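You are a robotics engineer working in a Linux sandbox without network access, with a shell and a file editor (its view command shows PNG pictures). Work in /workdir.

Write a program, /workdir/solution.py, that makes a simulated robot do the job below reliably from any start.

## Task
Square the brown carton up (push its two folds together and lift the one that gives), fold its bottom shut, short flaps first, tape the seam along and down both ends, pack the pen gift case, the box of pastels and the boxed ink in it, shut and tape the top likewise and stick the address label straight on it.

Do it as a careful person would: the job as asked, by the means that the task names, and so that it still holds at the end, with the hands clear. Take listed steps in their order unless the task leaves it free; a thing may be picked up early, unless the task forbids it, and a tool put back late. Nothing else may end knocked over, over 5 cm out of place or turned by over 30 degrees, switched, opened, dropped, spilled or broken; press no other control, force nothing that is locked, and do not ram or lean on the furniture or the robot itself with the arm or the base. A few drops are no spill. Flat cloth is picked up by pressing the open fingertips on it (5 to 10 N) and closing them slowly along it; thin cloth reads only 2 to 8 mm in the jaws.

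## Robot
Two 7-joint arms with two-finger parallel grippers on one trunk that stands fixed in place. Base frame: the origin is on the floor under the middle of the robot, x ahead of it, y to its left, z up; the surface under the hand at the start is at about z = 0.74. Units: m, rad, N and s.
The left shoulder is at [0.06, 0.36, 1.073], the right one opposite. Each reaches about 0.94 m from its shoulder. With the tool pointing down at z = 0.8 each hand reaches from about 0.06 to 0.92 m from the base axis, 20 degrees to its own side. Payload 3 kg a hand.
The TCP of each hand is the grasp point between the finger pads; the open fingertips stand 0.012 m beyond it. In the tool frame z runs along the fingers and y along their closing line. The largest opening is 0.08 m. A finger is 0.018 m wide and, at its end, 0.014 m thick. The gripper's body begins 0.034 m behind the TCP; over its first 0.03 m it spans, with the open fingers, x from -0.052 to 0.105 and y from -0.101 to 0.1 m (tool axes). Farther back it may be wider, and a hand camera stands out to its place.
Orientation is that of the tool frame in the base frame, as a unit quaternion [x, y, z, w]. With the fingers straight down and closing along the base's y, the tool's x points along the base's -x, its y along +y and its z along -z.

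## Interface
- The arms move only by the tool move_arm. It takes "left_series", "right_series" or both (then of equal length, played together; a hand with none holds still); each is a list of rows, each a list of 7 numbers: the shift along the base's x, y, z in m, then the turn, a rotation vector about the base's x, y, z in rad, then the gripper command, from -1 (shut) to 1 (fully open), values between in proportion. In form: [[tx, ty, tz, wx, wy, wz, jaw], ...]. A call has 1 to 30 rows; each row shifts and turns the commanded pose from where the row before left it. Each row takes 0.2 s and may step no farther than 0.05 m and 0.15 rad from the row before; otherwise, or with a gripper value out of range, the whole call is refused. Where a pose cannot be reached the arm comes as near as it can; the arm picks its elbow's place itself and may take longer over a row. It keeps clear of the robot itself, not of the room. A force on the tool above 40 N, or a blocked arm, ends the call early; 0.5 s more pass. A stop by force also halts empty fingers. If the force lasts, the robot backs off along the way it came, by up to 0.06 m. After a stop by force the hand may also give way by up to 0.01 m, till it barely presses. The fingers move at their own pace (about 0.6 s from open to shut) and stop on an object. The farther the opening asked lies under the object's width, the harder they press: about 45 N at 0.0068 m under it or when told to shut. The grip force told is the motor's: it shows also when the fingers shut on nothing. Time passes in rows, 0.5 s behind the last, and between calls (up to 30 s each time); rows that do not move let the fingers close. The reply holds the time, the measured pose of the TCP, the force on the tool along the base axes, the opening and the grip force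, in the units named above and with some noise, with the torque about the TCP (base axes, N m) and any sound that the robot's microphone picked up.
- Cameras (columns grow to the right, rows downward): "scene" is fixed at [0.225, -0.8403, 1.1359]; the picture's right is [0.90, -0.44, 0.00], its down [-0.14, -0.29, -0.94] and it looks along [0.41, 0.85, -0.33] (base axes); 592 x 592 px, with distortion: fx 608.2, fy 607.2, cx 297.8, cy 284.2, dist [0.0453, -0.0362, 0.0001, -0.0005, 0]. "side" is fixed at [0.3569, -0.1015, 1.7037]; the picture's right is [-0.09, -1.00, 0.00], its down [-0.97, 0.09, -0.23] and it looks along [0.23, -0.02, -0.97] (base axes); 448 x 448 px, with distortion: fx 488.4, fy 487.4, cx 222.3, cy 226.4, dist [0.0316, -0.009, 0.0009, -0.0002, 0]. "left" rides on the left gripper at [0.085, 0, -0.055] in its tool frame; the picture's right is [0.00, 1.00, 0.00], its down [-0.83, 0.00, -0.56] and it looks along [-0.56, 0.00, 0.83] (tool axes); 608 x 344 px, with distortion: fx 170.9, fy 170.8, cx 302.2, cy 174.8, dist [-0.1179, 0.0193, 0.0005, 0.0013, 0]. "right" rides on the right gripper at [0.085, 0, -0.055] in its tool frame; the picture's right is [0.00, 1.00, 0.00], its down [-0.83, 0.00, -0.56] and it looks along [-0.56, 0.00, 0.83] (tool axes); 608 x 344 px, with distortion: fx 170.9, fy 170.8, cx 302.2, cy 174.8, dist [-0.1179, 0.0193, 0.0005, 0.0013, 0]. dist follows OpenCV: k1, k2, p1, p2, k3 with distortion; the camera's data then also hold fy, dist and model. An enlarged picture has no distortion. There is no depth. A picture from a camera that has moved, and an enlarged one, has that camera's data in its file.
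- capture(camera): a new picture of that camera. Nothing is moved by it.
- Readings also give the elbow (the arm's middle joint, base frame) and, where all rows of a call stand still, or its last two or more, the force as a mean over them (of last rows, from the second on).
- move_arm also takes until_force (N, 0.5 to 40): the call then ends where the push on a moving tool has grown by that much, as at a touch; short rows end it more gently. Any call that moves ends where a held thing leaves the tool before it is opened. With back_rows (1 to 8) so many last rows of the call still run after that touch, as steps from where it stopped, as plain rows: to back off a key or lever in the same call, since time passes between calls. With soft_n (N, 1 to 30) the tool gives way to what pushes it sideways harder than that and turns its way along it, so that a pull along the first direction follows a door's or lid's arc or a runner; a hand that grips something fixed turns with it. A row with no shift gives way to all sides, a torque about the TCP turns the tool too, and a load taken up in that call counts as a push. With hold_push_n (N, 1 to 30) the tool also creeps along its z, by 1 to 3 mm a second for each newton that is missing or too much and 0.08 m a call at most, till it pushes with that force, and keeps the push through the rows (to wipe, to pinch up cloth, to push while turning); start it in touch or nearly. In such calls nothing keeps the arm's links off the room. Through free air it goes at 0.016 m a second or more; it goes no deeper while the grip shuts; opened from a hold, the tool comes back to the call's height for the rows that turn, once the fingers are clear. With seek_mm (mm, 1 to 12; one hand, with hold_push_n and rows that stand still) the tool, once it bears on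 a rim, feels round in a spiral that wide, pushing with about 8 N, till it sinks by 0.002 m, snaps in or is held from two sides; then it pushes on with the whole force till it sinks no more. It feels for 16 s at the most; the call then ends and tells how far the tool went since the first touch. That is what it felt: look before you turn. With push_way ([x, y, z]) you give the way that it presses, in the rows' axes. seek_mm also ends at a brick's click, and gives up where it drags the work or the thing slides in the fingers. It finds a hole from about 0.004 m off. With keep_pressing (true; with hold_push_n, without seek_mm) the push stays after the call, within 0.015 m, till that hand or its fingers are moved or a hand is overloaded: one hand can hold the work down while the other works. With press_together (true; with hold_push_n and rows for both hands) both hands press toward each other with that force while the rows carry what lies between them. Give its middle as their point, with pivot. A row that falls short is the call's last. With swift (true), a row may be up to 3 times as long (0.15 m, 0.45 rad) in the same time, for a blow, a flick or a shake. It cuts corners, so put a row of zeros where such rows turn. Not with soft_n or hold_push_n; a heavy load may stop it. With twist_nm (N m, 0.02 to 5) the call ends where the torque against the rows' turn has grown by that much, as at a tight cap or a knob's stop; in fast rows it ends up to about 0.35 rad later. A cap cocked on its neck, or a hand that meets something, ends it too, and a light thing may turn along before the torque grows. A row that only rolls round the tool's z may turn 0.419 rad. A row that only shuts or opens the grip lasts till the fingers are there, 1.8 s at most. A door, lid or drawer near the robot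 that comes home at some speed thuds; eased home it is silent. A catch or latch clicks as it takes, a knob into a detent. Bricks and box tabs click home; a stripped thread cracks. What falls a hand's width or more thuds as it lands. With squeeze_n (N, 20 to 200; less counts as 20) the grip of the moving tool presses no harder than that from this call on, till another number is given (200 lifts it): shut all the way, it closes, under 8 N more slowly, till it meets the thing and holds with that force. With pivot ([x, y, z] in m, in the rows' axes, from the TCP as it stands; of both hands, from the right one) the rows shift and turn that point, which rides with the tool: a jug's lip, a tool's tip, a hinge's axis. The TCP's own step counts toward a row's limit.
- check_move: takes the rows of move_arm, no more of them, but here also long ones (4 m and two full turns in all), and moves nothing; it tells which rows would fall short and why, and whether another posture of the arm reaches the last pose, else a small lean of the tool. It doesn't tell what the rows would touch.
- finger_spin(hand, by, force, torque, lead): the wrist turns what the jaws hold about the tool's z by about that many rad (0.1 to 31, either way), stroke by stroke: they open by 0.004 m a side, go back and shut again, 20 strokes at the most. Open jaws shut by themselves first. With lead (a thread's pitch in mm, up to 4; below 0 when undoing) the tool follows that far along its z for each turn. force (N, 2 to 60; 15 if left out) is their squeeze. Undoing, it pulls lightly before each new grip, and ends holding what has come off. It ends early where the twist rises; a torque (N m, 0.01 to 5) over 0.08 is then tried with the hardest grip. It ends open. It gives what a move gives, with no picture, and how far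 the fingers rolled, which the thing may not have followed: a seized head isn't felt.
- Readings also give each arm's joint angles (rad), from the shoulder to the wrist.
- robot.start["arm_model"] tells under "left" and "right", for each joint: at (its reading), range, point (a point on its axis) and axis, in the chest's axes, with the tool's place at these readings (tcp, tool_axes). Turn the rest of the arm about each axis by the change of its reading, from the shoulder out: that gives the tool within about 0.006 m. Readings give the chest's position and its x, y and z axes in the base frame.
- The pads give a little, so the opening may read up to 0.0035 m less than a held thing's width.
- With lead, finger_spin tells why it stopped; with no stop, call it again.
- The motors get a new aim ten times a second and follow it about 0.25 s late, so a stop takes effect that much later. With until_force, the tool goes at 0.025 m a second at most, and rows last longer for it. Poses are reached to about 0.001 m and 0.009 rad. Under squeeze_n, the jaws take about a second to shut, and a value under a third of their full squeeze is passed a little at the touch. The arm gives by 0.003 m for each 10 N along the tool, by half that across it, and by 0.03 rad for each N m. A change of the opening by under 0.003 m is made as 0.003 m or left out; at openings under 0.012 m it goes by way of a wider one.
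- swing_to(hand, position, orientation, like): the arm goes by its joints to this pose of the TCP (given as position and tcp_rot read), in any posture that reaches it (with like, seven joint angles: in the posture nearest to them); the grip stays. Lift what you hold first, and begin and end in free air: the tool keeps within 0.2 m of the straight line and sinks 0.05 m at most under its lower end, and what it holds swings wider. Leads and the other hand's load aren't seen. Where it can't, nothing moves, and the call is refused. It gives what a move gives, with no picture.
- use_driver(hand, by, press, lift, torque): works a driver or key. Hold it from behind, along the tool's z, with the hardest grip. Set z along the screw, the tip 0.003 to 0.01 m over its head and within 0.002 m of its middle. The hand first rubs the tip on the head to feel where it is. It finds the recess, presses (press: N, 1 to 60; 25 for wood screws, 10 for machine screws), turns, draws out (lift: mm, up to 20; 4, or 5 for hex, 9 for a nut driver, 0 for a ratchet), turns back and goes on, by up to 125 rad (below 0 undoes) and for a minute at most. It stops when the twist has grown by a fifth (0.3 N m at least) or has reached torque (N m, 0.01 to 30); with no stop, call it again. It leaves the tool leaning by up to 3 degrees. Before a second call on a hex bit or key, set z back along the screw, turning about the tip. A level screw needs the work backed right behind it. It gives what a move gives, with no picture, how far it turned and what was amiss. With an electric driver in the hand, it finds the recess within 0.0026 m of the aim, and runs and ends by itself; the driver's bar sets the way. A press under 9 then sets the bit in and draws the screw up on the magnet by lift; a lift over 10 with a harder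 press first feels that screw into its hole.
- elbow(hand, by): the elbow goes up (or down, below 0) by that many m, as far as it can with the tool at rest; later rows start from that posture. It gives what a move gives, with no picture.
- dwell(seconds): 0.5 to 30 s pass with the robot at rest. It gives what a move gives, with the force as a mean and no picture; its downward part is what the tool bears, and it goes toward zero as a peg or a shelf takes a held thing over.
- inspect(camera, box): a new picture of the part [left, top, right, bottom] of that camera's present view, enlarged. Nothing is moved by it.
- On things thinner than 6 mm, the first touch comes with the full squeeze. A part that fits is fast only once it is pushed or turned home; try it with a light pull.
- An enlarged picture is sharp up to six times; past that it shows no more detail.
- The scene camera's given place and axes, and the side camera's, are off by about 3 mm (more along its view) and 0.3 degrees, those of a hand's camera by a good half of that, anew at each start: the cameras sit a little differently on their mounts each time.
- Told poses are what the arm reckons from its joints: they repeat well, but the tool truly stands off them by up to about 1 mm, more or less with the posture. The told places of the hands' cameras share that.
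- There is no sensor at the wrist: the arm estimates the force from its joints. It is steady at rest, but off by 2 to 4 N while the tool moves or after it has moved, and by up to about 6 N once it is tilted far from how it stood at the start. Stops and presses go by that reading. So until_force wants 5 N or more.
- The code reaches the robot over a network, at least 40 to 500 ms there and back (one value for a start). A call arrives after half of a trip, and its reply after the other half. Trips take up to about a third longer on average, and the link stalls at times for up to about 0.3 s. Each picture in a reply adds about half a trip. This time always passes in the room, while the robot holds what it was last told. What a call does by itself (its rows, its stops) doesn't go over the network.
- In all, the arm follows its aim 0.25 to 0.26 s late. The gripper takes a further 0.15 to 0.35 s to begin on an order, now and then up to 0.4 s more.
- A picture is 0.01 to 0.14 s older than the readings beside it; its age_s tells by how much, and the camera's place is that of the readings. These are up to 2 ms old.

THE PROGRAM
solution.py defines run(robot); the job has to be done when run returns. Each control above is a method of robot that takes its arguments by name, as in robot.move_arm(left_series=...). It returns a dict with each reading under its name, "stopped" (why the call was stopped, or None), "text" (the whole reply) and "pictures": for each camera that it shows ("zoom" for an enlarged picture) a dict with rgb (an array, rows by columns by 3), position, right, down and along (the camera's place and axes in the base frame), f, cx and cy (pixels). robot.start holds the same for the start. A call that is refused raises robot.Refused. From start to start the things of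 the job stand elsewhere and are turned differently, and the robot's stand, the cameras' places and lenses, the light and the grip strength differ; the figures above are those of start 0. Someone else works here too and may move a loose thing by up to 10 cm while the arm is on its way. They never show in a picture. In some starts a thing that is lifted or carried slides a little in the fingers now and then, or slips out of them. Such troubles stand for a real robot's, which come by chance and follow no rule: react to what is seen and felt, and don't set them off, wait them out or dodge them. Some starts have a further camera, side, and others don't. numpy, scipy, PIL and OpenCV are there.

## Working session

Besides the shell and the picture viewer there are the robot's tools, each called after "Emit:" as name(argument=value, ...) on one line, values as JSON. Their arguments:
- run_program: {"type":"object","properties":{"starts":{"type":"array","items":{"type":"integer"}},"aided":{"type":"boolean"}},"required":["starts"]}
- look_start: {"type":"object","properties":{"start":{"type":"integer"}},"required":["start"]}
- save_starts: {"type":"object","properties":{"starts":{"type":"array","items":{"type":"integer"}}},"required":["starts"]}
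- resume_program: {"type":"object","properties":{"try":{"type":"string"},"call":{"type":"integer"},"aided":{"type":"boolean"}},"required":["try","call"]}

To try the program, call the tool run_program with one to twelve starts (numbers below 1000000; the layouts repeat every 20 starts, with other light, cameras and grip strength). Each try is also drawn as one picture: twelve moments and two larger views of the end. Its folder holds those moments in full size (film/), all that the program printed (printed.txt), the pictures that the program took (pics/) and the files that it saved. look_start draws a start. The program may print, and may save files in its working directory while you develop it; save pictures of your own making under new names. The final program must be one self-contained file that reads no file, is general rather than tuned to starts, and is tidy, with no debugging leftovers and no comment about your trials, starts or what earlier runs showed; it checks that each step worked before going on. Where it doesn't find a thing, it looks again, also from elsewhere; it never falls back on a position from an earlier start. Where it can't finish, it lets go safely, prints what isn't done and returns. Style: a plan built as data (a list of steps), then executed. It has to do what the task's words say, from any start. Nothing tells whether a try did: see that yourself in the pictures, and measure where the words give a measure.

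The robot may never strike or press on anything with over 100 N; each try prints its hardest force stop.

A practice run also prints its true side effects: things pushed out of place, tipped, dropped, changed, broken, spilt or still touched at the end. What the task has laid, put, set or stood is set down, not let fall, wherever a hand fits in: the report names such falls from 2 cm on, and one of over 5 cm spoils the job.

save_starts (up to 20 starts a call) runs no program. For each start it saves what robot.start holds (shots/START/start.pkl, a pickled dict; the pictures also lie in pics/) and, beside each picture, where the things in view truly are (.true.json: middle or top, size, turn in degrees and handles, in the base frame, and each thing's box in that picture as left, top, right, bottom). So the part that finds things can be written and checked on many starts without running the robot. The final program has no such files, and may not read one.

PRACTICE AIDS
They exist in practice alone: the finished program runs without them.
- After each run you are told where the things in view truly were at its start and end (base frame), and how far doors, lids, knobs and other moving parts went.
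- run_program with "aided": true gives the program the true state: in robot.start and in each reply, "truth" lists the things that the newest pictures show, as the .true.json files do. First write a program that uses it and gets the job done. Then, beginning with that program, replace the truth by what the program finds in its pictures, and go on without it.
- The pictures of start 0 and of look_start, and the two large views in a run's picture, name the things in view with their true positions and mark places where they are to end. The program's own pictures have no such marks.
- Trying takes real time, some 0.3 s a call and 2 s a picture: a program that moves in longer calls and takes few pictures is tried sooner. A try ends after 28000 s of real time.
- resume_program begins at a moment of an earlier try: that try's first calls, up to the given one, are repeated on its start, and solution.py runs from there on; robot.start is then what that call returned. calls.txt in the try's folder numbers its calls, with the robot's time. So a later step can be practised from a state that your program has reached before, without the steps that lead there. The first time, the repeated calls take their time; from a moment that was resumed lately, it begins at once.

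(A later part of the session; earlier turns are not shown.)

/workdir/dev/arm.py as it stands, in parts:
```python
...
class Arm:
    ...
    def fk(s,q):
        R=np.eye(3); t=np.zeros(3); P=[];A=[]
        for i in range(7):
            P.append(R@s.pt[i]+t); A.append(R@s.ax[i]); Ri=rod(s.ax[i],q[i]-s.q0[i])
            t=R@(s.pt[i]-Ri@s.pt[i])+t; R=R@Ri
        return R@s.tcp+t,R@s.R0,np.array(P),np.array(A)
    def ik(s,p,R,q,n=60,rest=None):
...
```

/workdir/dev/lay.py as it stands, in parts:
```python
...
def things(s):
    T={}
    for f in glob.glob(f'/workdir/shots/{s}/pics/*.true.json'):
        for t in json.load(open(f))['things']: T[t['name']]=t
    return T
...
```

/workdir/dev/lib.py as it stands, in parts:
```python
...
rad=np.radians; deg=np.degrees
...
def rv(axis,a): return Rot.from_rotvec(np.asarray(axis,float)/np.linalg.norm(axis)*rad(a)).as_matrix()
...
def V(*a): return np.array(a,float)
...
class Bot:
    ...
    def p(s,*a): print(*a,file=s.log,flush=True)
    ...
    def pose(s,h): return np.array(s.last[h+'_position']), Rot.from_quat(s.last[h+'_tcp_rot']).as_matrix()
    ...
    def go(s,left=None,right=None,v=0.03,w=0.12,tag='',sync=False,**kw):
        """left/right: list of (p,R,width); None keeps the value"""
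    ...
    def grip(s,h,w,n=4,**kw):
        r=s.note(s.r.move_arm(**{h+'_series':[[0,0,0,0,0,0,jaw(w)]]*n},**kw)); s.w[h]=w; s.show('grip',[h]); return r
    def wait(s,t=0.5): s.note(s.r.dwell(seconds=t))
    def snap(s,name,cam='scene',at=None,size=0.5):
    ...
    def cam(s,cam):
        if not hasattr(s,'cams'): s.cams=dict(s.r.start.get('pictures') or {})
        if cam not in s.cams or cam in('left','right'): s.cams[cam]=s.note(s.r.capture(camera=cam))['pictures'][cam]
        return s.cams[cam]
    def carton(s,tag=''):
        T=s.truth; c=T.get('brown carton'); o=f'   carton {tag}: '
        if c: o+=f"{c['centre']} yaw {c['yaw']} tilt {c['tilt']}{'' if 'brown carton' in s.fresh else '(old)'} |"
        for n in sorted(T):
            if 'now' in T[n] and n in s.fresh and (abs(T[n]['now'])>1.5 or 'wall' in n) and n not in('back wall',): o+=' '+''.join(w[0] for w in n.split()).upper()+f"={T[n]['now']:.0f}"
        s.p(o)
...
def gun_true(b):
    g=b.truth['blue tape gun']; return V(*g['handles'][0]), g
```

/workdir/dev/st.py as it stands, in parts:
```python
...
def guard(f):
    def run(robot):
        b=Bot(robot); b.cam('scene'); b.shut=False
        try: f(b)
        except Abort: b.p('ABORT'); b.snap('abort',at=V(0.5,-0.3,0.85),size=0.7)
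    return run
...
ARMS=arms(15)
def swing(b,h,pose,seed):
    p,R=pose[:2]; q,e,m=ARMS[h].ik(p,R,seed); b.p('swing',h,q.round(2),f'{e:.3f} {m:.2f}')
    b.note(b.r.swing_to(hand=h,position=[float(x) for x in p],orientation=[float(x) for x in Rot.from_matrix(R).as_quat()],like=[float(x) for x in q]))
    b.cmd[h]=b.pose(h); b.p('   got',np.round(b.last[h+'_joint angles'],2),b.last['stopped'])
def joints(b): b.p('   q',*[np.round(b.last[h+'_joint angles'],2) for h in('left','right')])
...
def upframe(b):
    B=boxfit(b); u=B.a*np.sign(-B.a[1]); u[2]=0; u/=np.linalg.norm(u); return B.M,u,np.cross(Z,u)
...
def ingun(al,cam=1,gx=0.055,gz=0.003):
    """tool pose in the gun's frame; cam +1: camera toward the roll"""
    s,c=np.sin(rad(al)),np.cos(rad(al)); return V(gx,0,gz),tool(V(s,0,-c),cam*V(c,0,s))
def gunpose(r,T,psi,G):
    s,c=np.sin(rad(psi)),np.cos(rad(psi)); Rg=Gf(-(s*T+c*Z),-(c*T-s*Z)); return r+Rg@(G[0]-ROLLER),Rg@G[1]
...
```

```bash
cd /workdir; cat >> dev/st.py <<'EOF'
def takegun(b,G):
    b.cam('right'); o,g=gun_true(b); Rg=rv(Z,g['yaw']); p=o+Rg@G[0]; R=Rg@G[1]; b.p('gun',o,g['yaw'])
    b.go(right=[(b.cmd['right'][0]+0.03*Z-0.08*Y,),(p+0.2*Z,R,0.06),(p-0.06*R[:,2],)],tag='gun'); b.go(right=(p,),v=0.01); b.grip('right',0,n=6)
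    b.go(right=(p+0.05*Z,),v=0.01); b.go(right=(p+0.25*Z,),tag='lifted'); joints(b)
EOF
cat > solution.py <<'EOF'
import sys; sys.path.insert(0,'/workdir/dev')
from st import *
@guard
def run(b):
    M,u,v=upframe(b); G=ingun(30); T=-u; top=M[2]+0.0496
    takegun(b,G)
    P=lambda a,z,psi:gunpose(V(M[0],M[1],top)+a*T+z*Z,T,psi,G)
    b.go(right=P(-0.2,0.03,-50),tag='pre'); joints(b)
    b.go(right=P(-0.135,-0.055,-50),v=0.015); b.snap('pre',at=M+0.12*u,size=0.35)
    b.go(right=P(-0.11,-0.055,-50),v=0.002,until_force=5,tag='touch')
    a=(b.cmd['right'][0]-P(0,-0.055,-50)[0])@T; b.p('a',a)
    b.go(right=P(a+0.003,-0.055,-50),tag='press'); b.wait(1); b.carton()
    b.go(right=P(a+0.003,-0.03,-50),v=0.004,tag='up'); b.snap('up',at=M+0.12*u,size=0.25)
    b.go(right=P(a+0.003,-0.003,-50),v=0.004,tag='up'); b.snap('up',at=M+0.12*u,size=0.25); b.carton()
    b.go(right=[P(-0.108-0.0095*np.cos(t),0.0095*np.sin(t),-50+deg(t)/3) for t in rad(V(20,45,70,90))],v=0.003,w=0.05,tag='corner')
    b.go(right=P(-0.07,0.0095,-20),v=0.004,tag='seam'); b.snap('seam',at=M+0.1*u+0.03*Z,size=0.25); b.carton(); joints(b)
    b.p([ (k,b.truth[k]) for k in b.truth if 'tape' in k])
EOF
```

```text
(no output)
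```

Emit:
resume_program(try="036_start15", call=97, aided=true)

```text
start 15: the program crashed; ended at 264 s after 2 calls; force stops 0; side effects: parcel back bottom is still touched; parcel front bottom is still touched; picture: runs/037_start15/film.png
truly, at the start (base frame, m): brown carton middle [0.477, -0.254, 0.742], turned -92.0 degrees; pen gift case middle [0.391, 0.054, 0.753], turned -81.0 degrees; brown carton inside top [0.435, -0.253, 0.813], turned -92.0 degrees; box of pastels middle [0.493, 0.088, 0.752], turned -50.0 degrees; boxed ink middle [0.499, -0.033, 0.766], turned 167.0 degrees; address label middle [0.676, 0.021, 0.815], turned -76.0 degrees; brown carton back top flap middle [0.555, -0.398, 0.751], turned to 0.0 degrees (shut 90.0, open 0.0); brown carton right top flap middle [0.55, -0.432, 0.744], turned to -0.0 degrees (shut 90.0, open 0.0); brown carton back wall middle [0.471, -0.394, 0.751], turned to 178.0 degrees (shut 90.0, open 0.0); brown carton right wall middle [0.47, -0.429, 0.744], turned to 2.0 degrees (shut 90.0, open 0.0); blue tape gun middle [0.609, -0.6, 0.769], turned 2.0 degrees; label feeder middle [0.702, 0.027, 0.777], turned -76.0 degrees; brown carton back bottom flap middle [0.388, -0.391, 0.751], turned to 0.0 degrees (shut 90.0, open 0.0); brown carton right bottom flap middle [0.39, -0.426, 0.744], turned to -0.0 degrees (shut 90.0, open 0.0); brown carton front top flap middle [0.561, -0.258, 0.742], turned to 0.0 degrees (shut 90.0, open 0.0); carton leaflet middle [0.791, -0.285, 0.873], turned -90.0 degrees
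truly, at the end (base frame, m): brown carton middle [0.387, -0.32, 0.859], turned -89.0 degrees; pen gift case middle [0.391, 0.054, 0.753], turned -81.0 degrees; brown carton inside top [0.458, -0.319, 0.901], turned -89.0 degrees; box of pastels middle [0.493, 0.088, 0.752], turned -50.0 degrees; boxed ink middle [0.498, -0.029, 0.766], turned 168.0 degrees; address label middle [0.676, 0.021, 0.815], turned -76.0 degrees; brown carton left bottom flap middle [0.457, -0.249, 0.902], turned to 91.5 degrees (shut 90.0, open 0.0); brown carton front bottom flap middle [0.422, -0.319, 0.907], turned to 90.4 degrees (shut 90.0, open 0.0); brown carton back bottom flap middle [0.495, -0.321, 0.907], turned to 90.4 degrees (shut 90.0, open 0.0); brown carton left wall middle [0.458, -0.213, 0.859], turned to 88.9 degrees (shut 90.0, open 0.0); brown carton back wall middle [0.53, -0.321, 0.859], turned to 91.1 degrees (shut 90.0, open 0.0); brown carton right bottom flap middle [0.46, -0.392, 0.902], turned to 92.1 degrees (shut 90.0, open 0.0); brown carton left top flap middle [0.458, -0.213, 0.779], turned to 0.0 degrees (shut 90.0, open 0.0); brown carton back top flap middle [0.53, -0.321, 0.775], turned to 1.5 degrees (shut 90.0, open 0.0); brown carton front top flap middle [0.387, -0.32, 0.775], turned to 0.5 degrees (shut 90.0, open 0.0); brown carton right wall middle [0.46, -0.427, 0.859], turned to 88.9 degrees (shut 90.0, open 0.0)
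truly, parts that move: brown carton back top flap turns from 90 (shut) to 0 (open) degrees: 0 at the start, 0 to 2.5 on the way, 1.5 at the end; brown carton right top flap turns from 90 (shut) to 0 (open) degrees: -0 at the start, -0 to -0 on the way, -0 at the end; brown carton back wall turns from 90 (shut) to 0 (open) degrees: 178 at the start, 90.3 to 178 on the way, 91.1 at the end; brown carton right wall turns from 90 (shut) to 0 (open) degrees: 2 at the start, 2 to 89.7 on the way, 88.9 at the end; brown carton back bottom flap turns from 90 (shut) to 0 (open) degrees: 0 at the start, 0 to 90.5 on the way, 90.4 at the end; brown carton right bottom flap turns from 90 (shut) to 0 (open) degrees: -0 at the start, -0 to 92.2 on the way, 92.1 at the end; brown carton front top flap turns from 90 (shut) to 0 (open) degrees: 0 at the start, -0.6 to 0.7 on the way, 0.5 at the end; brown carton left bottom flap turns from 90 (shut) to 0 (open) degrees: 91.6 at the start, 91.5 to 91.7 on the way, 91.5 at the end
Traceback (most recent call last):
  File "/workdir/dev/st.py", line 123, in run
    try: f(b)
         ~^^^
  File "solution.py", line 6, in run
    takegun(b,G)
    ~~~~~~~^^^^^
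  File "/workdir/dev/st.py", line 218, in takegun
    b.cam('right'); o,g=gun_true(b); Rg=rv(Z,g['yaw']); p=o+Rg@G[0]; R=Rg@G[1]; b.p('gun',o,g['yaw'])
                        ~~~~~~~~^^^
  File "/workdir/dev/lib.py", line 95, in gun_true
    g=b.truth['blue tape gun']; return V(*g['handles'][0]), g
      ~~~~~~~^^^^^^^^^^^^^^^^^
KeyError: 'blue tape gun'
```

```bash
cd /workdir; dev/see 4 0.7;  tail -1 $(ls -d runs/* | tail -1)/calls.txt
```

```text
/workdir/runs/037_start15
   box M[ 0.459 -0.32   0.859] a[ 0.01 -1.   -0.  ] b[1.   0.01 0.  ] th89.0 2e-06
Traceback (most recent call last):
  File "/workdir/dev/st.py", line 123, in run
    try: f(b)
         ~^^^
  File "solution.py", line 6, in run
    takegun(b,G)
    ~~~~~~~^^^^^
  File "/workdir/dev/st.py", line 218, in takegun
    b.cam('right'); o,g=gun_true(b); Rg=rv(Z,g['yaw']); p=o+Rg@G[0]; R=Rg@G[1]; b.p('gun',o,g['yaw'])
99 264.1 s capture
```

View /workdir/tmp/v.png

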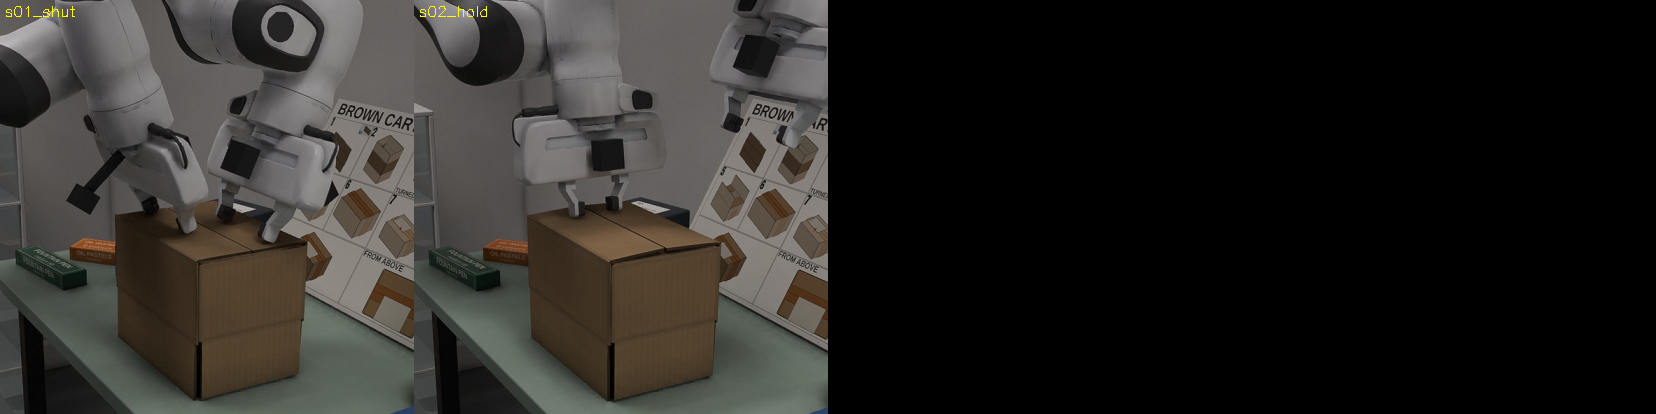

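```bash
cd /workdir; python3 - <<'EOF'
s=open('dev/st.py').read()
s=s.replace("b.cam('right'); o,g=gun_true(b);","b.cam('right'); b.truth.setdefault('blue tape gun',__import__('lay').things(15)['blue tape gun']); o,g=gun_true(b);")
s=s.replace("        except Abort: b.p('ABORT')","        except Exception as e: b.p('ABORT',__import__('traceback').format_exc()[-500:] if not isinstance(e,Abort) else '')")
open('dev/st.py','w').write(s)
EOF
tail -c 600 dev/st.py >/dev/null; grep -n "except" dev/st.py
```

```text
124:        except Exception as e: b.p('ABORT',__import__('traceback').format_exc()[-500:] if not isinstance(e,Abort) else ''); b.snap('abort',at=V(0.5,-0.3,0.85),size=0.7)
```

Emit:
resume_program(try="036_start15", call=97, aided=true)

```text
start 15: the program ran to its end; ended at 313 s after 21 calls; force stops 0; side effects: parcel back bottom is still touched; parcel front bottom is still touched; parcel gun is still touched; picture: runs/038_start15/film.png
truly, at the start (base frame, m): brown carton middle [0.477, -0.254, 0.742], turned -92.0 degrees; pen gift case middle [0.391, 0.054, 0.753], turned -81.0 degrees; brown carton inside top [0.435, -0.253, 0.813], turned -92.0 degrees; box of pastels middle [0.493, 0.088, 0.752], turned -50.0 degrees; boxed ink middle [0.499, -0.033, 0.766], turned 167.0 degrees; address label middle [0.676, 0.021, 0.815], turned -76.0 degrees; brown carton back top flap middle [0.555, -0.398, 0.751], turned to 0.0 degrees (shut 90.0, open 0.0); brown carton right top flap middle [0.55, -0.432, 0.744], turned to -0.0 degrees (shut 90.0, open 0.0); brown carton back wall middle [0.471, -0.394, 0.751], turned to 178.0 degrees (shut 90.0, open 0.0); brown carton right wall middle [0.47, -0.429, 0.744], turned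 to 2.0 degrees (shut 90.0, open 0.0); blue tape gun middle [0.609, -0.6, 0.769], turned 2.0 degrees; label feeder middle [0.702, 0.027, 0.777], turned -76.0 degrees; brown carton back bottom flap middle [0.388, -0.391, 0.751], turned to 0.0 degrees (shut 90.0, open 0.0); brown carton right bottom flap middle [0.39, -0.426, 0.744], turned to -0.0 degrees (shut 90.0, open 0.0); brown carton front top flap middle [0.561, -0.258, 0.742], turned to 0.0 degrees (shut 90.0, open 0.0); carton leaflet middle [0.791, -0.285, 0.873], turned -90.0 degrees
truly, at the end (base frame, m): brown carton middle [0.387, -0.32, 0.859], turned -89.0 degrees; pen gift case middle [0.391, 0.054, 0.753], turned -81.0 degrees; brown carton inside top [0.459, -0.319, 0.901], turned -89.0 degrees; box of pastels middle [0.493, 0.088, 0.752], turned -50.0 degrees; boxed ink middle [0.498, -0.029, 0.766], turned 168.0 degrees; address label middle [0.676, 0.021, 0.815], turned -76.0 degrees; brown carton left bottom flap middle [0.457, -0.249, 0.902], turned to 91.5 degrees (shut 90.0, open 0.0); blue tape gun middle [0.476, -0.532, 1.11], turned 80.0 degrees; brown carton front bottom flap middle [0.422, -0.32, 0.907], turned to 90.4 degrees (shut 90.0, open 0.0); brown carton back bottom flap middle [0.495, -0.321, 0.907], turned to 90.4 degrees (shut 90.0, open 0.0); brown carton left wall middle [0.458, -0.214, 0.859], turned to 88.9 degrees (shut 90.0, open 0.0); brown carton back wall middle [0.53, -0.321, 0.859], turned to 91.0 degrees (shut 90.0, open 0.0); brown carton right bottom flap middle [0.46, -0.392, 0.902], turned to 92.1 degrees (shut 90.0, open 0.0); brown carton left top flap middle [0.458, -0.214, 0.779], turned to 0.0 degrees (shut 90.0, open 0.0); brown carton back top flap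 middle [0.53, -0.321, 0.775], turned to 1.4 degrees (shut 90.0, open 0.0); brown carton front top flap middle [0.387, -0.32, 0.775], turned to 0.4 degrees (shut 90.0, open 0.0)
truly, parts that move: brown carton back top flap turns from 90 (shut) to 0 (open) degrees: 0 at the start, 0 to 1.7 on the way, 1.4 at the end; brown carton right top flap turns from 90 (shut) to 0 (open) degrees: -0 at the start, -0 to -0 on the way, -0 at the end; brown carton back wall turns from 90 (shut) to 0 (open) degrees: 178 at the start, 91 to 178 on the way, 91 at the end; brown carton right wall turns from 90 (shut) to 0 (open) degrees: 2 at the start, 2 to 88.9 on the way, 88.9 at the end; brown carton back bottom flap turns from 90 (shut) to 0 (open) degrees: 0 at the start, 0 to 90.4 on the way, 90.4 at the end; brown carton right bottom flap turns from 90 (shut) to 0 (open) degrees: -0 at the start, -0 to 92.1 on the way, 92.1 at the end; brown carton front top flap turns from 90 (shut) to 0 (open) degrees: 0 at the start, 0 to 0.5 on the way, 0.4 at the end; brown carton left bottom flap turns from 90 (shut) to 0 (open) degrees: 91.5 at the start, 91.5 to 91.5 on the way, 91.5 at the end
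```

```bash
cd /workdir; dev/see 4 0.7;  tail -1 $(ls -d runs/* | tail -1)/calls.txt
```

```text
/workdir/runs/038_start15
   box M[ 0.459 -0.32   0.859] a[ 0.01 -1.   -0.  ] b[1.   0.01 0.  ] th89.0 2e-06
gun [ 0.516 -0.621  0.769] 2.0
[271] gun |R 541,-621,823 e0,-1,-1 0d F1,1,-1
[273]  |R 571,-619,772 e0,0,0 0d F1,0,2
[276] grip |R 571,-619,771 e0,0,-1 0d F1,1,2 o21.9/41
[278]  |R 570,-619,821 e-1,0,-1 0d F0,1,-6 o22.1/42
[280] lifted |R 570,-620,1022 e-1,-1,0 0d F-1,2,-6 o22.1/42
   q [ 0.79  0.69  0.25  1.5  -0.11  0.84 -0.52] [-2.07  0.76  1.57  2.31 -0.94  0.54 -3.09]
[285] pre |R 471,-675,1026 e13,6,0 18d F0,3,-6 o22.1/42
   q [ 0.79  0.69  0.25  1.5  -0.11  0.84 -0.52] [-2.14  1.11  1.35  2.   -2.85 -0.52 -3.66]
[286]  |R 473,-666,1017 e15,-50,77 19d F0,2,-6 o22.1/42
[290] touch |R 473,-641,1018 e15,-50,78 19d F-1,2,-6 o22.1/42
a -0.10999999999999995
[292] press |R 473,-639,1018 e15,-51,78 19d F-1,2,-6 o22.1/42
   carton : [0.387, -0.32, 0.859] yaw -89.0 tilt 90 | BBF=90 FBF=90 LBF=92 LW=89 RBF=92
[296] up |R 472,-639,1043 e15,-51,77 19d F1,2,-6 o22.1/42
[299] up |R 473,-639,1070 e15,-50,78 19d F0,2,-7 o22.1/42
   carton : [0.387, -0.32, 0.859] yaw -89.0 tilt 90 | BBF=90 FBF=90 LBF=92 LW=89 RBF=92
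[309] corner |R 472,-576,1151 e15,-51,77 19d F0,1,-7 o22.1/42
[312] seam |R 473,-537,1151 e16,-51,78 19d F0,1,-5 o22.1/42
   carton : [0.387, -0.32, 0.859] yaw -89.0 tilt 90 | BBF=90 FBF=90 LBF=92 LW=89 RBF=92
   q [ 0.79  0.69  0.25  1.5  -0.11  0.84 -0.52] [-2.63  0.71  2.09  2.37 -2.79 -0.26 -3.59]
[('blue tape gun', {'name': 'blue tape gun', 'centre': [0.476, -0.532, 1.109], 'size': [0.307, 0.125, 0.058], 'yaw': 80.0, 'tilt': 88, 'foot_top_z': [0.946, 1.273], 'handles': [[0.471, -0.567, 1.198]]})]
118 312.4 s inspect
```

View /workdir/tmp/v.png

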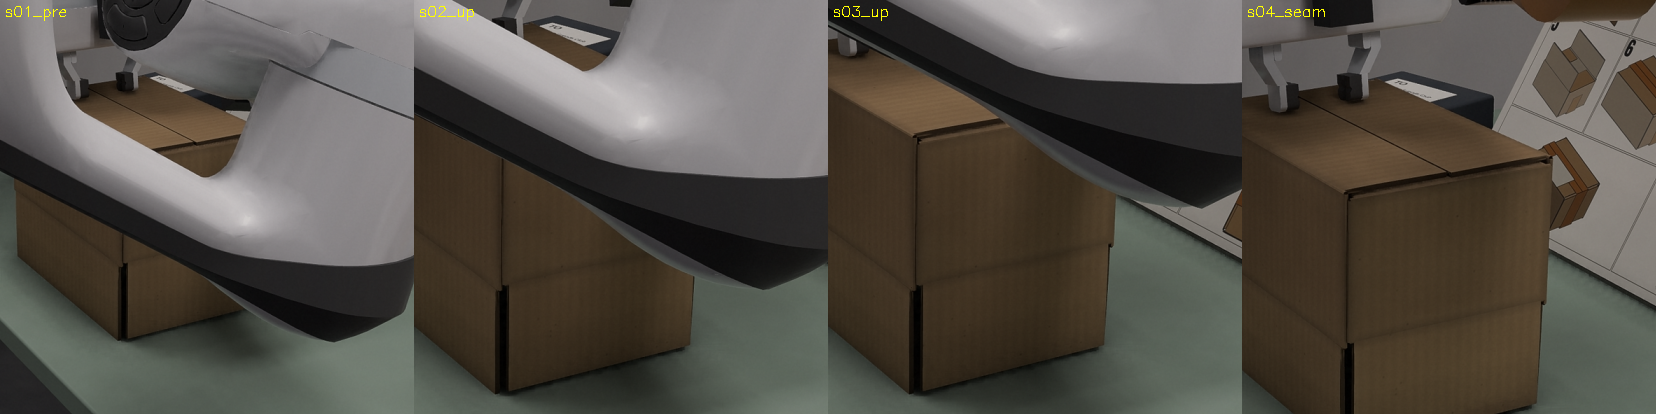

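```bash
cd /workdir; sed -n '98,106p' runs/038_start15/calls.txt | tr '\n' ';'; python3 - <<'EOF'
s=open('solution.py').read()
s=s.replace("    takegun(b,G)\n","    b.w['right']=0\n").replace("b.go(right=P(-0.2,0.03,-50),tag='pre')","swing(b,'right',P(-0.2,0.06,-50),V(-0.8,0.1,0,2.6,1.7,1.2,-1.7))")
s=s.replace("M,u,v=upframe(b);","M=V(0.459,-0.32,0.859); u=V(0.01,-1,0);")
open('solution.py','w').write(s)
EOF
```

```text
98 263.5 s capture;99 264.1 s capture;100 271.0 s move_arm;101 273.1 s move_arm;102 276.0 s move_arm;103 277.9 s move_arm;104 280.2 s move_arm;105 284.9 s move_arm;106 286.2 s move_arm;
```

Emit:
resume_program(try="038_start15", call=105, aided=true)

```text
start 15: the program ran to its end; ended at 287 s after 3 calls; force stops 0; side effects: parcel back bottom is still touched; parcel front bottom is still touched; parcel gun is still touched; picture: runs/039_start15/film.png
truly, at the start (base frame, m): brown carton middle [0.477, -0.254, 0.742], turned -92.0 degrees; pen gift case middle [0.391, 0.054, 0.753], turned -81.0 degrees; brown carton inside top [0.435, -0.253, 0.813], turned -92.0 degrees; box of pastels middle [0.493, 0.088, 0.752], turned -50.0 degrees; boxed ink middle [0.499, -0.033, 0.766], turned 167.0 degrees; address label middle [0.676, 0.021, 0.815], turned -76.0 degrees; brown carton back top flap middle [0.555, -0.398, 0.751], turned to 0.0 degrees (shut 90.0, open 0.0); brown carton right top flap middle [0.55, -0.432, 0.744], turned to -0.0 degrees (shut 90.0, open 0.0); brown carton back wall middle [0.471, -0.394, 0.751], turned to 178.0 degrees (shut 90.0, open 0.0); brown carton right wall middle [0.47, -0.429, 0.744], turned to 2.0 degrees (shut 90.0, open 0.0); blue tape gun middle [0.609, -0.6,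 0.769], turned 2.0 degrees; label feeder middle [0.702, 0.027, 0.777], turned -76.0 degrees; brown carton back bottom flap middle [0.388, -0.391, 0.751], turned to 0.0 degrees (shut 90.0, open 0.0); brown carton right bottom flap middle [0.39, -0.426, 0.744], turned to -0.0 degrees (shut 90.0, open 0.0); brown carton front top flap middle [0.561, -0.258, 0.742], turned to 0.0 degrees (shut 90.0, open 0.0); carton leaflet middle [0.791, -0.285, 0.873], turned -90.0 degrees
truly, at the end (base frame, m): brown carton middle [0.387, -0.32, 0.859], turned -89.0 degrees; pen gift case middle [0.391, 0.054, 0.753], turned -81.0 degrees; brown carton inside top [0.459, -0.319, 0.901], turned -89.0 degrees; box of pastels middle [0.493, 0.088, 0.752], turned -50.0 degrees; boxed ink middle [0.498, -0.029, 0.766], turned 168.0 degrees; address label middle [0.676, 0.021, 0.815], turned -76.0 degrees; brown carton left bottom flap middle [0.457, -0.249, 0.902], turned to 91.5 degrees (shut 90.0, open 0.0); blue tape gun middle [0.475, -0.649, 0.993], turned 84.0 degrees; brown carton front bottom flap middle [0.422, -0.32, 0.907], turned to 90.4 degrees (shut 90.0, open 0.0); brown carton back bottom flap middle [0.495, -0.321, 0.907], turned to 90.4 degrees (shut 90.0, open 0.0); brown carton left wall middle [0.458, -0.214, 0.859], turned to 88.9 degrees (shut 90.0, open 0.0); brown carton back wall middle [0.53, -0.321, 0.859], turned to 91.1 degrees (shut 90.0, open 0.0); brown carton right bottom flap middle [0.46, -0.392, 0.902], turned to 92.1 degrees (shut 90.0, open 0.0); brown carton left top flap middle [0.458, -0.214, 0.779], turned to 0.0 degrees (shut 90.0, open 0.0); brown carton front top flap middle [0.387, -0.32, 0.775], turned to 0.4 degrees (shut 90.0, open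 0.0); brown carton right wall middle [0.46, -0.427, 0.859], turned to 88.9 degrees (shut 90.0, open 0.0)
truly, parts that move: brown carton back top flap turns from 90 (shut) to 0 (open) degrees: 0 at the start, 0 to 1.7 on the way, 1.4 at the end; brown carton right top flap turns from 90 (shut) to 0 (open) degrees: -0 at the start, -0 to -0 on the way, -0 at the end; brown carton back wall turns from 90 (shut) to 0 (open) degrees: 178 at the start, 91 to 178 on the way, 91.1 at the end; brown carton right wall turns from 90 (shut) to 0 (open) degrees: 2 at the start, 2 to 88.9 on the way, 88.9 at the end; brown carton back bottom flap turns from 90 (shut) to 0 (open) degrees: 0 at the start, 0 to 90.4 on the way, 90.4 at the end; brown carton right bottom flap turns from 90 (shut) to 0 (open) degrees: -0 at the start, -0 to 92.1 on the way, 92.1 at the end; brown carton front top flap turns from 90 (shut) to 0 (open) degrees: 0 at the start, 0 to 0.5 on the way, 0.4 at the end; brown carton left bottom flap turns from 90 (shut) to 0 (open) degrees: 91.5 at the start, 91.5 to 91.5 on the way, 91.5 at the end
```

```bash
cd /workdir; dev/see 4 0.7;  tail -1 $(ls -d runs/* | tail -1)/calls.txt
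```

```text
/workdir/runs/039_start15
swing right [-0.9  -0.05 -0.11  2.41  1.43  1.24 -1.37] 0.000 0.63
ABORT loat(x) for x in p],orientation=[float(x) for x in Rot.from_matrix(R).as_quat()],like=[float(x) for x in q]))
           ~~~~~~~~~~~~^^^^^^^^^^^^^^^^^^^^^^^^^^^^^^^^^^^^^^^^^^^^^^^^^^^^^^^^^^^^^^^^^^^^^^^^^^^^^^^^^^^^^^^^^^^^^^^^^^^^^^^^^^^^^^^^^^^^^^^^^^^^^^^
           ~~~~~~~~~~~~^^
Refused: it found no way there; nothing moved

107 286.2 s inspect
```

View /workdir/tmp/v.png

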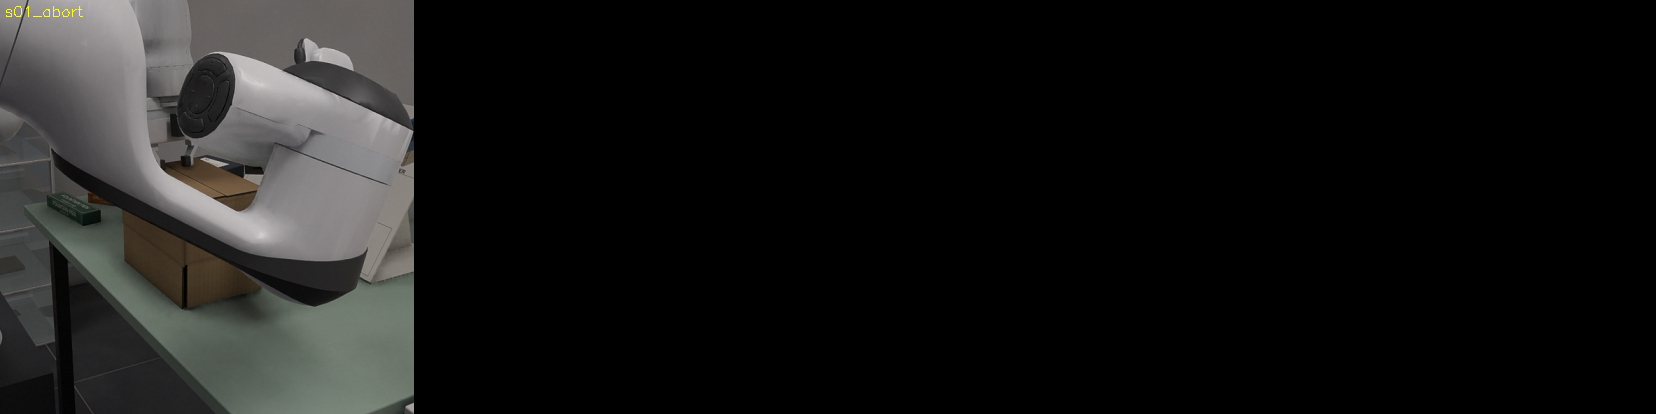

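```bash
cd /workdir; cat >> dev/st.py <<'EOF'
def hops(b,h,pose,seed,zmin=0.95,step=1.3):
    a=ARMS[h]; q1,e,m=a.ik(*pose[:2],seed); q0=np.array(b.last[h+'_joint angles']); n=int(np.abs(q1-q0).max()/step)+1
    for k in range(1,n):
        q=q0+(q1-q0)*k/n; p,R=a.fk(q)[:2]; p[2]=max(p[2],zmin); b.p('via',p.round(2)); swing(b,h,(p,R),q)
    swing(b,h,pose,q1)
EOF
sed -i "s/swing(b,'right',P(-0.2,0.06,-50),V(-0.8,0.1,0,2.6,1.7,1.2,-1.7))/b.go(right=(V(.55,-.66,1.1),)); hops(b,'right',P(-0.2,0.06,-50),V(-0.8,0.1,0,2.6,1.7,1.2,-1.7),1.08)/" solution.py
```

```text
(no output)
```

Emit:
resume_program(try="038_start15", call=104, aided=true)

```text
start 15: the program ran to its end; ended at 318 s after 17 calls; force stops 0; side effects: parcel back bottom is still touched; parcel front bottom is still touched; picture: runs/040_start15/film.png
truly, at the start (base frame, m): brown carton middle [0.477, -0.254, 0.742], turned -92.0 degrees; pen gift case middle [0.391, 0.054, 0.753], turned -81.0 degrees; brown carton inside top [0.435, -0.253, 0.813], turned -92.0 degrees; box of pastels middle [0.493, 0.088, 0.752], turned -50.0 degrees; boxed ink middle [0.499, -0.033, 0.766], turned 167.0 degrees; address label middle [0.676, 0.021, 0.815], turned -76.0 degrees; brown carton back top flap middle [0.555, -0.398, 0.751], turned to 0.0 degrees (shut 90.0, open 0.0); brown carton right top flap middle [0.55, -0.432, 0.744], turned to -0.0 degrees (shut 90.0, open 0.0); brown carton back wall middle [0.471, -0.394, 0.751], turned to 178.0 degrees (shut 90.0, open 0.0); brown carton right wall middle [0.47, -0.429, 0.744], turned to 2.0 degrees (shut 90.0, open 0.0); blue tape gun middle [0.609, -0.6, 0.769], turned 2.0 degrees; label feeder middle [0.702, 0.027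, 0.777], turned -76.0 degrees; brown carton back bottom flap middle [0.388, -0.391, 0.751], turned to 0.0 degrees (shut 90.0, open 0.0); brown carton right bottom flap middle [0.39, -0.426, 0.744], turned to -0.0 degrees (shut 90.0, open 0.0); brown carton front top flap middle [0.561, -0.258, 0.742], turned to 0.0 degrees (shut 90.0, open 0.0); carton leaflet middle [0.791, -0.285, 0.873], turned -90.0 degrees
truly, at the end (base frame, m): brown carton middle [0.387, -0.32, 0.859], turned -90.0 degrees; pen gift case middle [0.391, 0.054, 0.753], turned -81.0 degrees; brown carton inside top [0.459, -0.319, 0.901], turned -90.0 degrees; box of pastels middle [0.493, 0.088, 0.752], turned -50.0 degrees; boxed ink middle [0.498, -0.029, 0.766], turned 168.0 degrees; address label middle [0.676, 0.021, 0.815], turned -76.0 degrees; brown carton left bottom flap middle [0.458, -0.249, 0.902], turned to 91.5 degrees (shut 90.0, open 0.0); brown carton front bottom flap middle [0.423, -0.32, 0.909], turned to 86.4 degrees (shut 90.0, open 0.0); brown carton back bottom flap middle [0.495, -0.321, 0.909], turned to 86.2 degrees (shut 90.0, open 0.0); brown carton left wall middle [0.458, -0.214, 0.859], turned to 89.0 degrees (shut 90.0, open 0.0); brown carton back wall middle [0.531, -0.321, 0.859], turned to 91.0 degrees (shut 90.0, open 0.0); brown carton right bottom flap middle [0.46, -0.392, 0.902], turned to 92.1 degrees (shut 90.0, open 0.0); brown carton left top flap middle [0.458, -0.214, 0.779], turned to 0.0 degrees (shut 90.0, open 0.0); brown carton back top flap middle [0.53, -0.321, 0.775], turned to 1.5 degrees (shut 90.0, open 0.0); brown carton front top flap middle [0.387, -0.32, 0.775], turned to 0.3 degrees (shut 90.0, open 0.0); brown carton right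 wall middle [0.46, -0.427, 0.859], turned to 89.0 degrees (shut 90.0, open 0.0)
truly, parts that move: brown carton back top flap turns from 90 (shut) to 0 (open) degrees: 0 at the start, 0 to 1.6 on the way, 1.5 at the end; brown carton right top flap turns from 90 (shut) to 0 (open) degrees: -0 at the start, -0 to -0 on the way, -0 at the end; brown carton back wall turns from 90 (shut) to 0 (open) degrees: 178 at the start, 91 to 178 on the way, 91 at the end; brown carton right wall turns from 90 (shut) to 0 (open) degrees: 2 at the start, 2 to 89 on the way, 89 at the end; brown carton back bottom flap turns from 90 (shut) to 0 (open) degrees: 0 at the start, 0 to 90.4 on the way, 86.2 at the end; brown carton right bottom flap turns from 90 (shut) to 0 (open) degrees: -0 at the start, -0 to 92.1 on the way, 92.1 at the end; brown carton front top flap turns from 90 (shut) to 0 (open) degrees: 0 at the start, 0 to 0.5 on the way, 0.3 at the end; brown carton left bottom flap turns from 90 (shut) to 0 (open) degrees: 91.5 at the start, 91.5 to 91.5 on the way, 91.5 at the end
```

```bash
cd /workdir; dev/see 4 0.7;  tail -1 $(ls -d runs/* | tail -1)/calls.txt
```

```text
/workdir/runs/040_start15
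[283]  |R 550,-660,1100 e0,0,0 0d F-1,1,-1 o0.0/32
via [ 0.44 -0.59  1.08]
swing right [-1.2  -0.08  0.42  2.14  0.54  1.57 -2.3 ] 0.000 0.89
   got [-1.31 -0.08  0.53  2.14  0.54  1.57 -2.31] None
swing right [-0.9  -0.05 -0.1   2.41  1.43  1.24 -1.37] 0.000 0.63
   got [-1.12 -0.05  0.1   2.41  1.44  1.25 -1.38] None
   q [ 0.79  0.69  0.25  1.49 -0.11  0.86 -0.52] [-1.12 -0.05  0.1   2.41  1.44  1.25 -1.38]
[291]  |R 460,-615,940 e1,1,0 0d F1,4,-2 o0.0/32
[296] touch |R 460,-590,940 e1,1,0 0d F1,2,-2 o0.0/33
a -0.11001100000000004
[297] press |R 460,-588,940 e1,0,0 0d F2,2,-2 o0.0/32
   carton : [0.387, -0.32, 0.859] yaw -89.0 tilt 90 | BBF=86 BTF=2 FBF=86 LBF=92 LW=89 RBF=92 RW=89
[301] up |R 460,-587,965 e1,1,0 0d F0,2,-2 o0.0/33
[304] up |R 460,-587,993 e1,1,0 0d F2,1,-2 o0.0/32
   carton : [0.387, -0.32, 0.859] yaw -89.0 tilt 90 | BBF=86 BTF=2 FBF=86 LBF=92 LW=89 RBF=92 RW=89
[314] corner |R 459,-524,1073 e1,0,0 0d F0,1,-3 o0.0/32
[317] seam |R 459,-486,1074 e2,0,1 0d F0,1,-3 o0.0/32
   carton : [0.387, -0.32, 0.859] yaw -90.0 tilt 90 | BBF=86 FBF=86 LBF=92 LW=89 RBF=92 RW=89
   q [ 0.79  0.69  0.25  1.49 -0.11  0.86 -0.52] [-0.83 -0.68  0.41  2.86  1.81  0.76 -1.59]
[('blue tape gun', {'name': 'blue tape gun', 'centre': [0.592, -0.64, 0.786], 'size': [0.307, 0.125, 0.058], 'yaw': 17.0, 'tilt': 90, 'foot_top_z': [0.706, 0.865], 'handles': [[0.506, -0.667, 0.758]]})]
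121 317.6 s inspect
```

View /workdir/tmp/v.png

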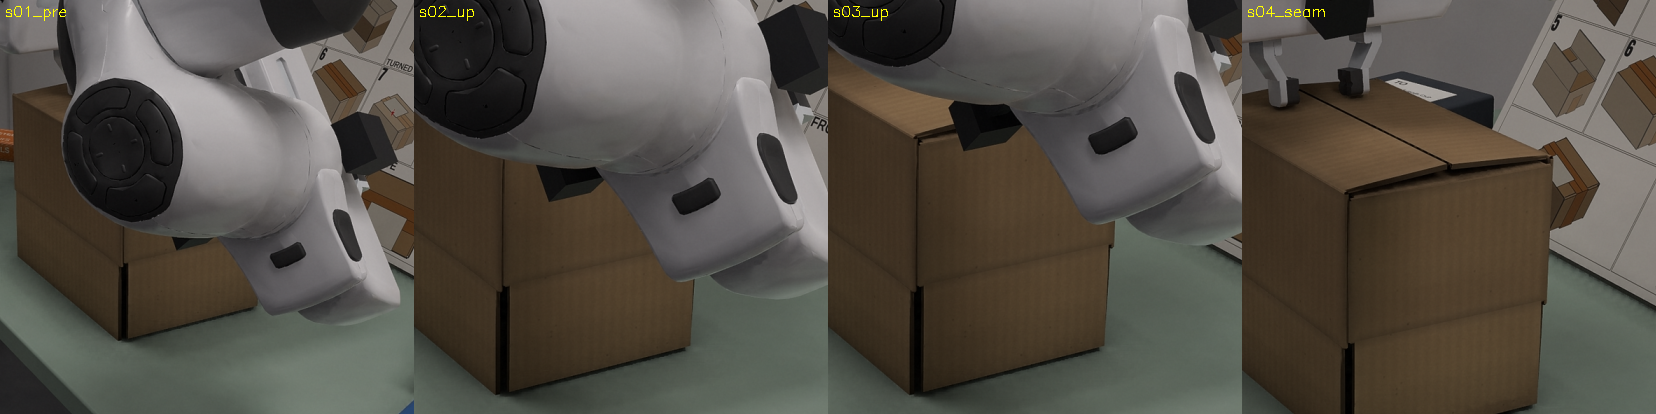

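```bash
cd /workdir; ls; ls runs | tail -50; cat solution.py; wc -l dev/*
```

```text
dev
pics
runs
shots
solution.py
start0
tmp
002_start9
003_start1
003_start14
003_start5
003_start6
004_start9
005_start9
006_start9
007_start9
008_start13
009_start13
010_start13
011_start13
012_start13
013_start13
014_start13
015_start13
016_start13
017_start13
018_start13
019_start13
020_start15
021_start15
022_start15
023_start15
024_start15
025_start15
026_start15
027_start15
028_start15
029_start15
030_start15
031_start15
032_start15
033_start15
034_start15
035_start15
036_start15
037_start15
038_start15
039_start15
040_start15
import sys; sys.path.insert(0,'/workdir/dev')
from st import *
@guard
def run(b):
    M=V(0.459,-0.32,0.859); u=V(0.01,-1,0); G=ingun(30); T=-u; top=M[2]+0.0496
    b.w['right']=0
    P=lambda a,z,psi:gunpose(V(M[0],M[1],top)+a*T+z*Z,T,psi,G)
    b.go(right=(V(.55,-.66,1.1),)); hops(b,'right',P(-0.2,0.06,-50),V(-0.8,0.1,0,2.6,1.7,1.2,-1.7),1.08); joints(b)
    b.go(right=P(-0.135,-0.055,-50),v=0.015); b.snap('pre',at=M+0.12*u,size=0.35)
    b.go(right=P(-0.11,-0.055,-50),v=0.002,until_force=5,tag='touch')
    a=(b.cmd['right'][0]-P(0,-0.055,-50)[0])@T; b.p('a',a)
    b.go(right=P(a+0.003,-0.055,-50),tag='press'); b.wait(1); b.carton()
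    b.go(right=P(a+0.003,-0.03,-50),v=0.004,tag='up'); b.snap('up',at=M+0.12*u,size=0.25)
    b.go(right=P(a+0.003,-0.003,-50),v=0.004,tag='up'); b.snap('up',at=M+0.12*u,size=0.25); b.carton()
    b.go(right=[P(-0.108-0.0095*np.cos(t),0.0095*np.sin(t),-50+deg(t)/3) for t in rad(V(20,45,70,90))],v=0.003,w=0.05,tag='corner')
    b.go(right=P(-0.07,0.0095,-20),v=0.004,tag='seam'); b.snap('seam',at=M+0.1*u+0.03*Z,size=0.25); b.carton(); joints(b)
    b.p([ (k,b.truth[k]) for k in b.truth if 'tape' in k])
      0 dev/__pycache__
     38 dev/arm.py
     26 dev/lay.py
     95 dev/lib.py
     24 dev/ortho.py
      5 dev/see
    225 dev/st.py
     17 dev/tile.py
    430 totalwc: dev/__pycache__: Is a directory
```

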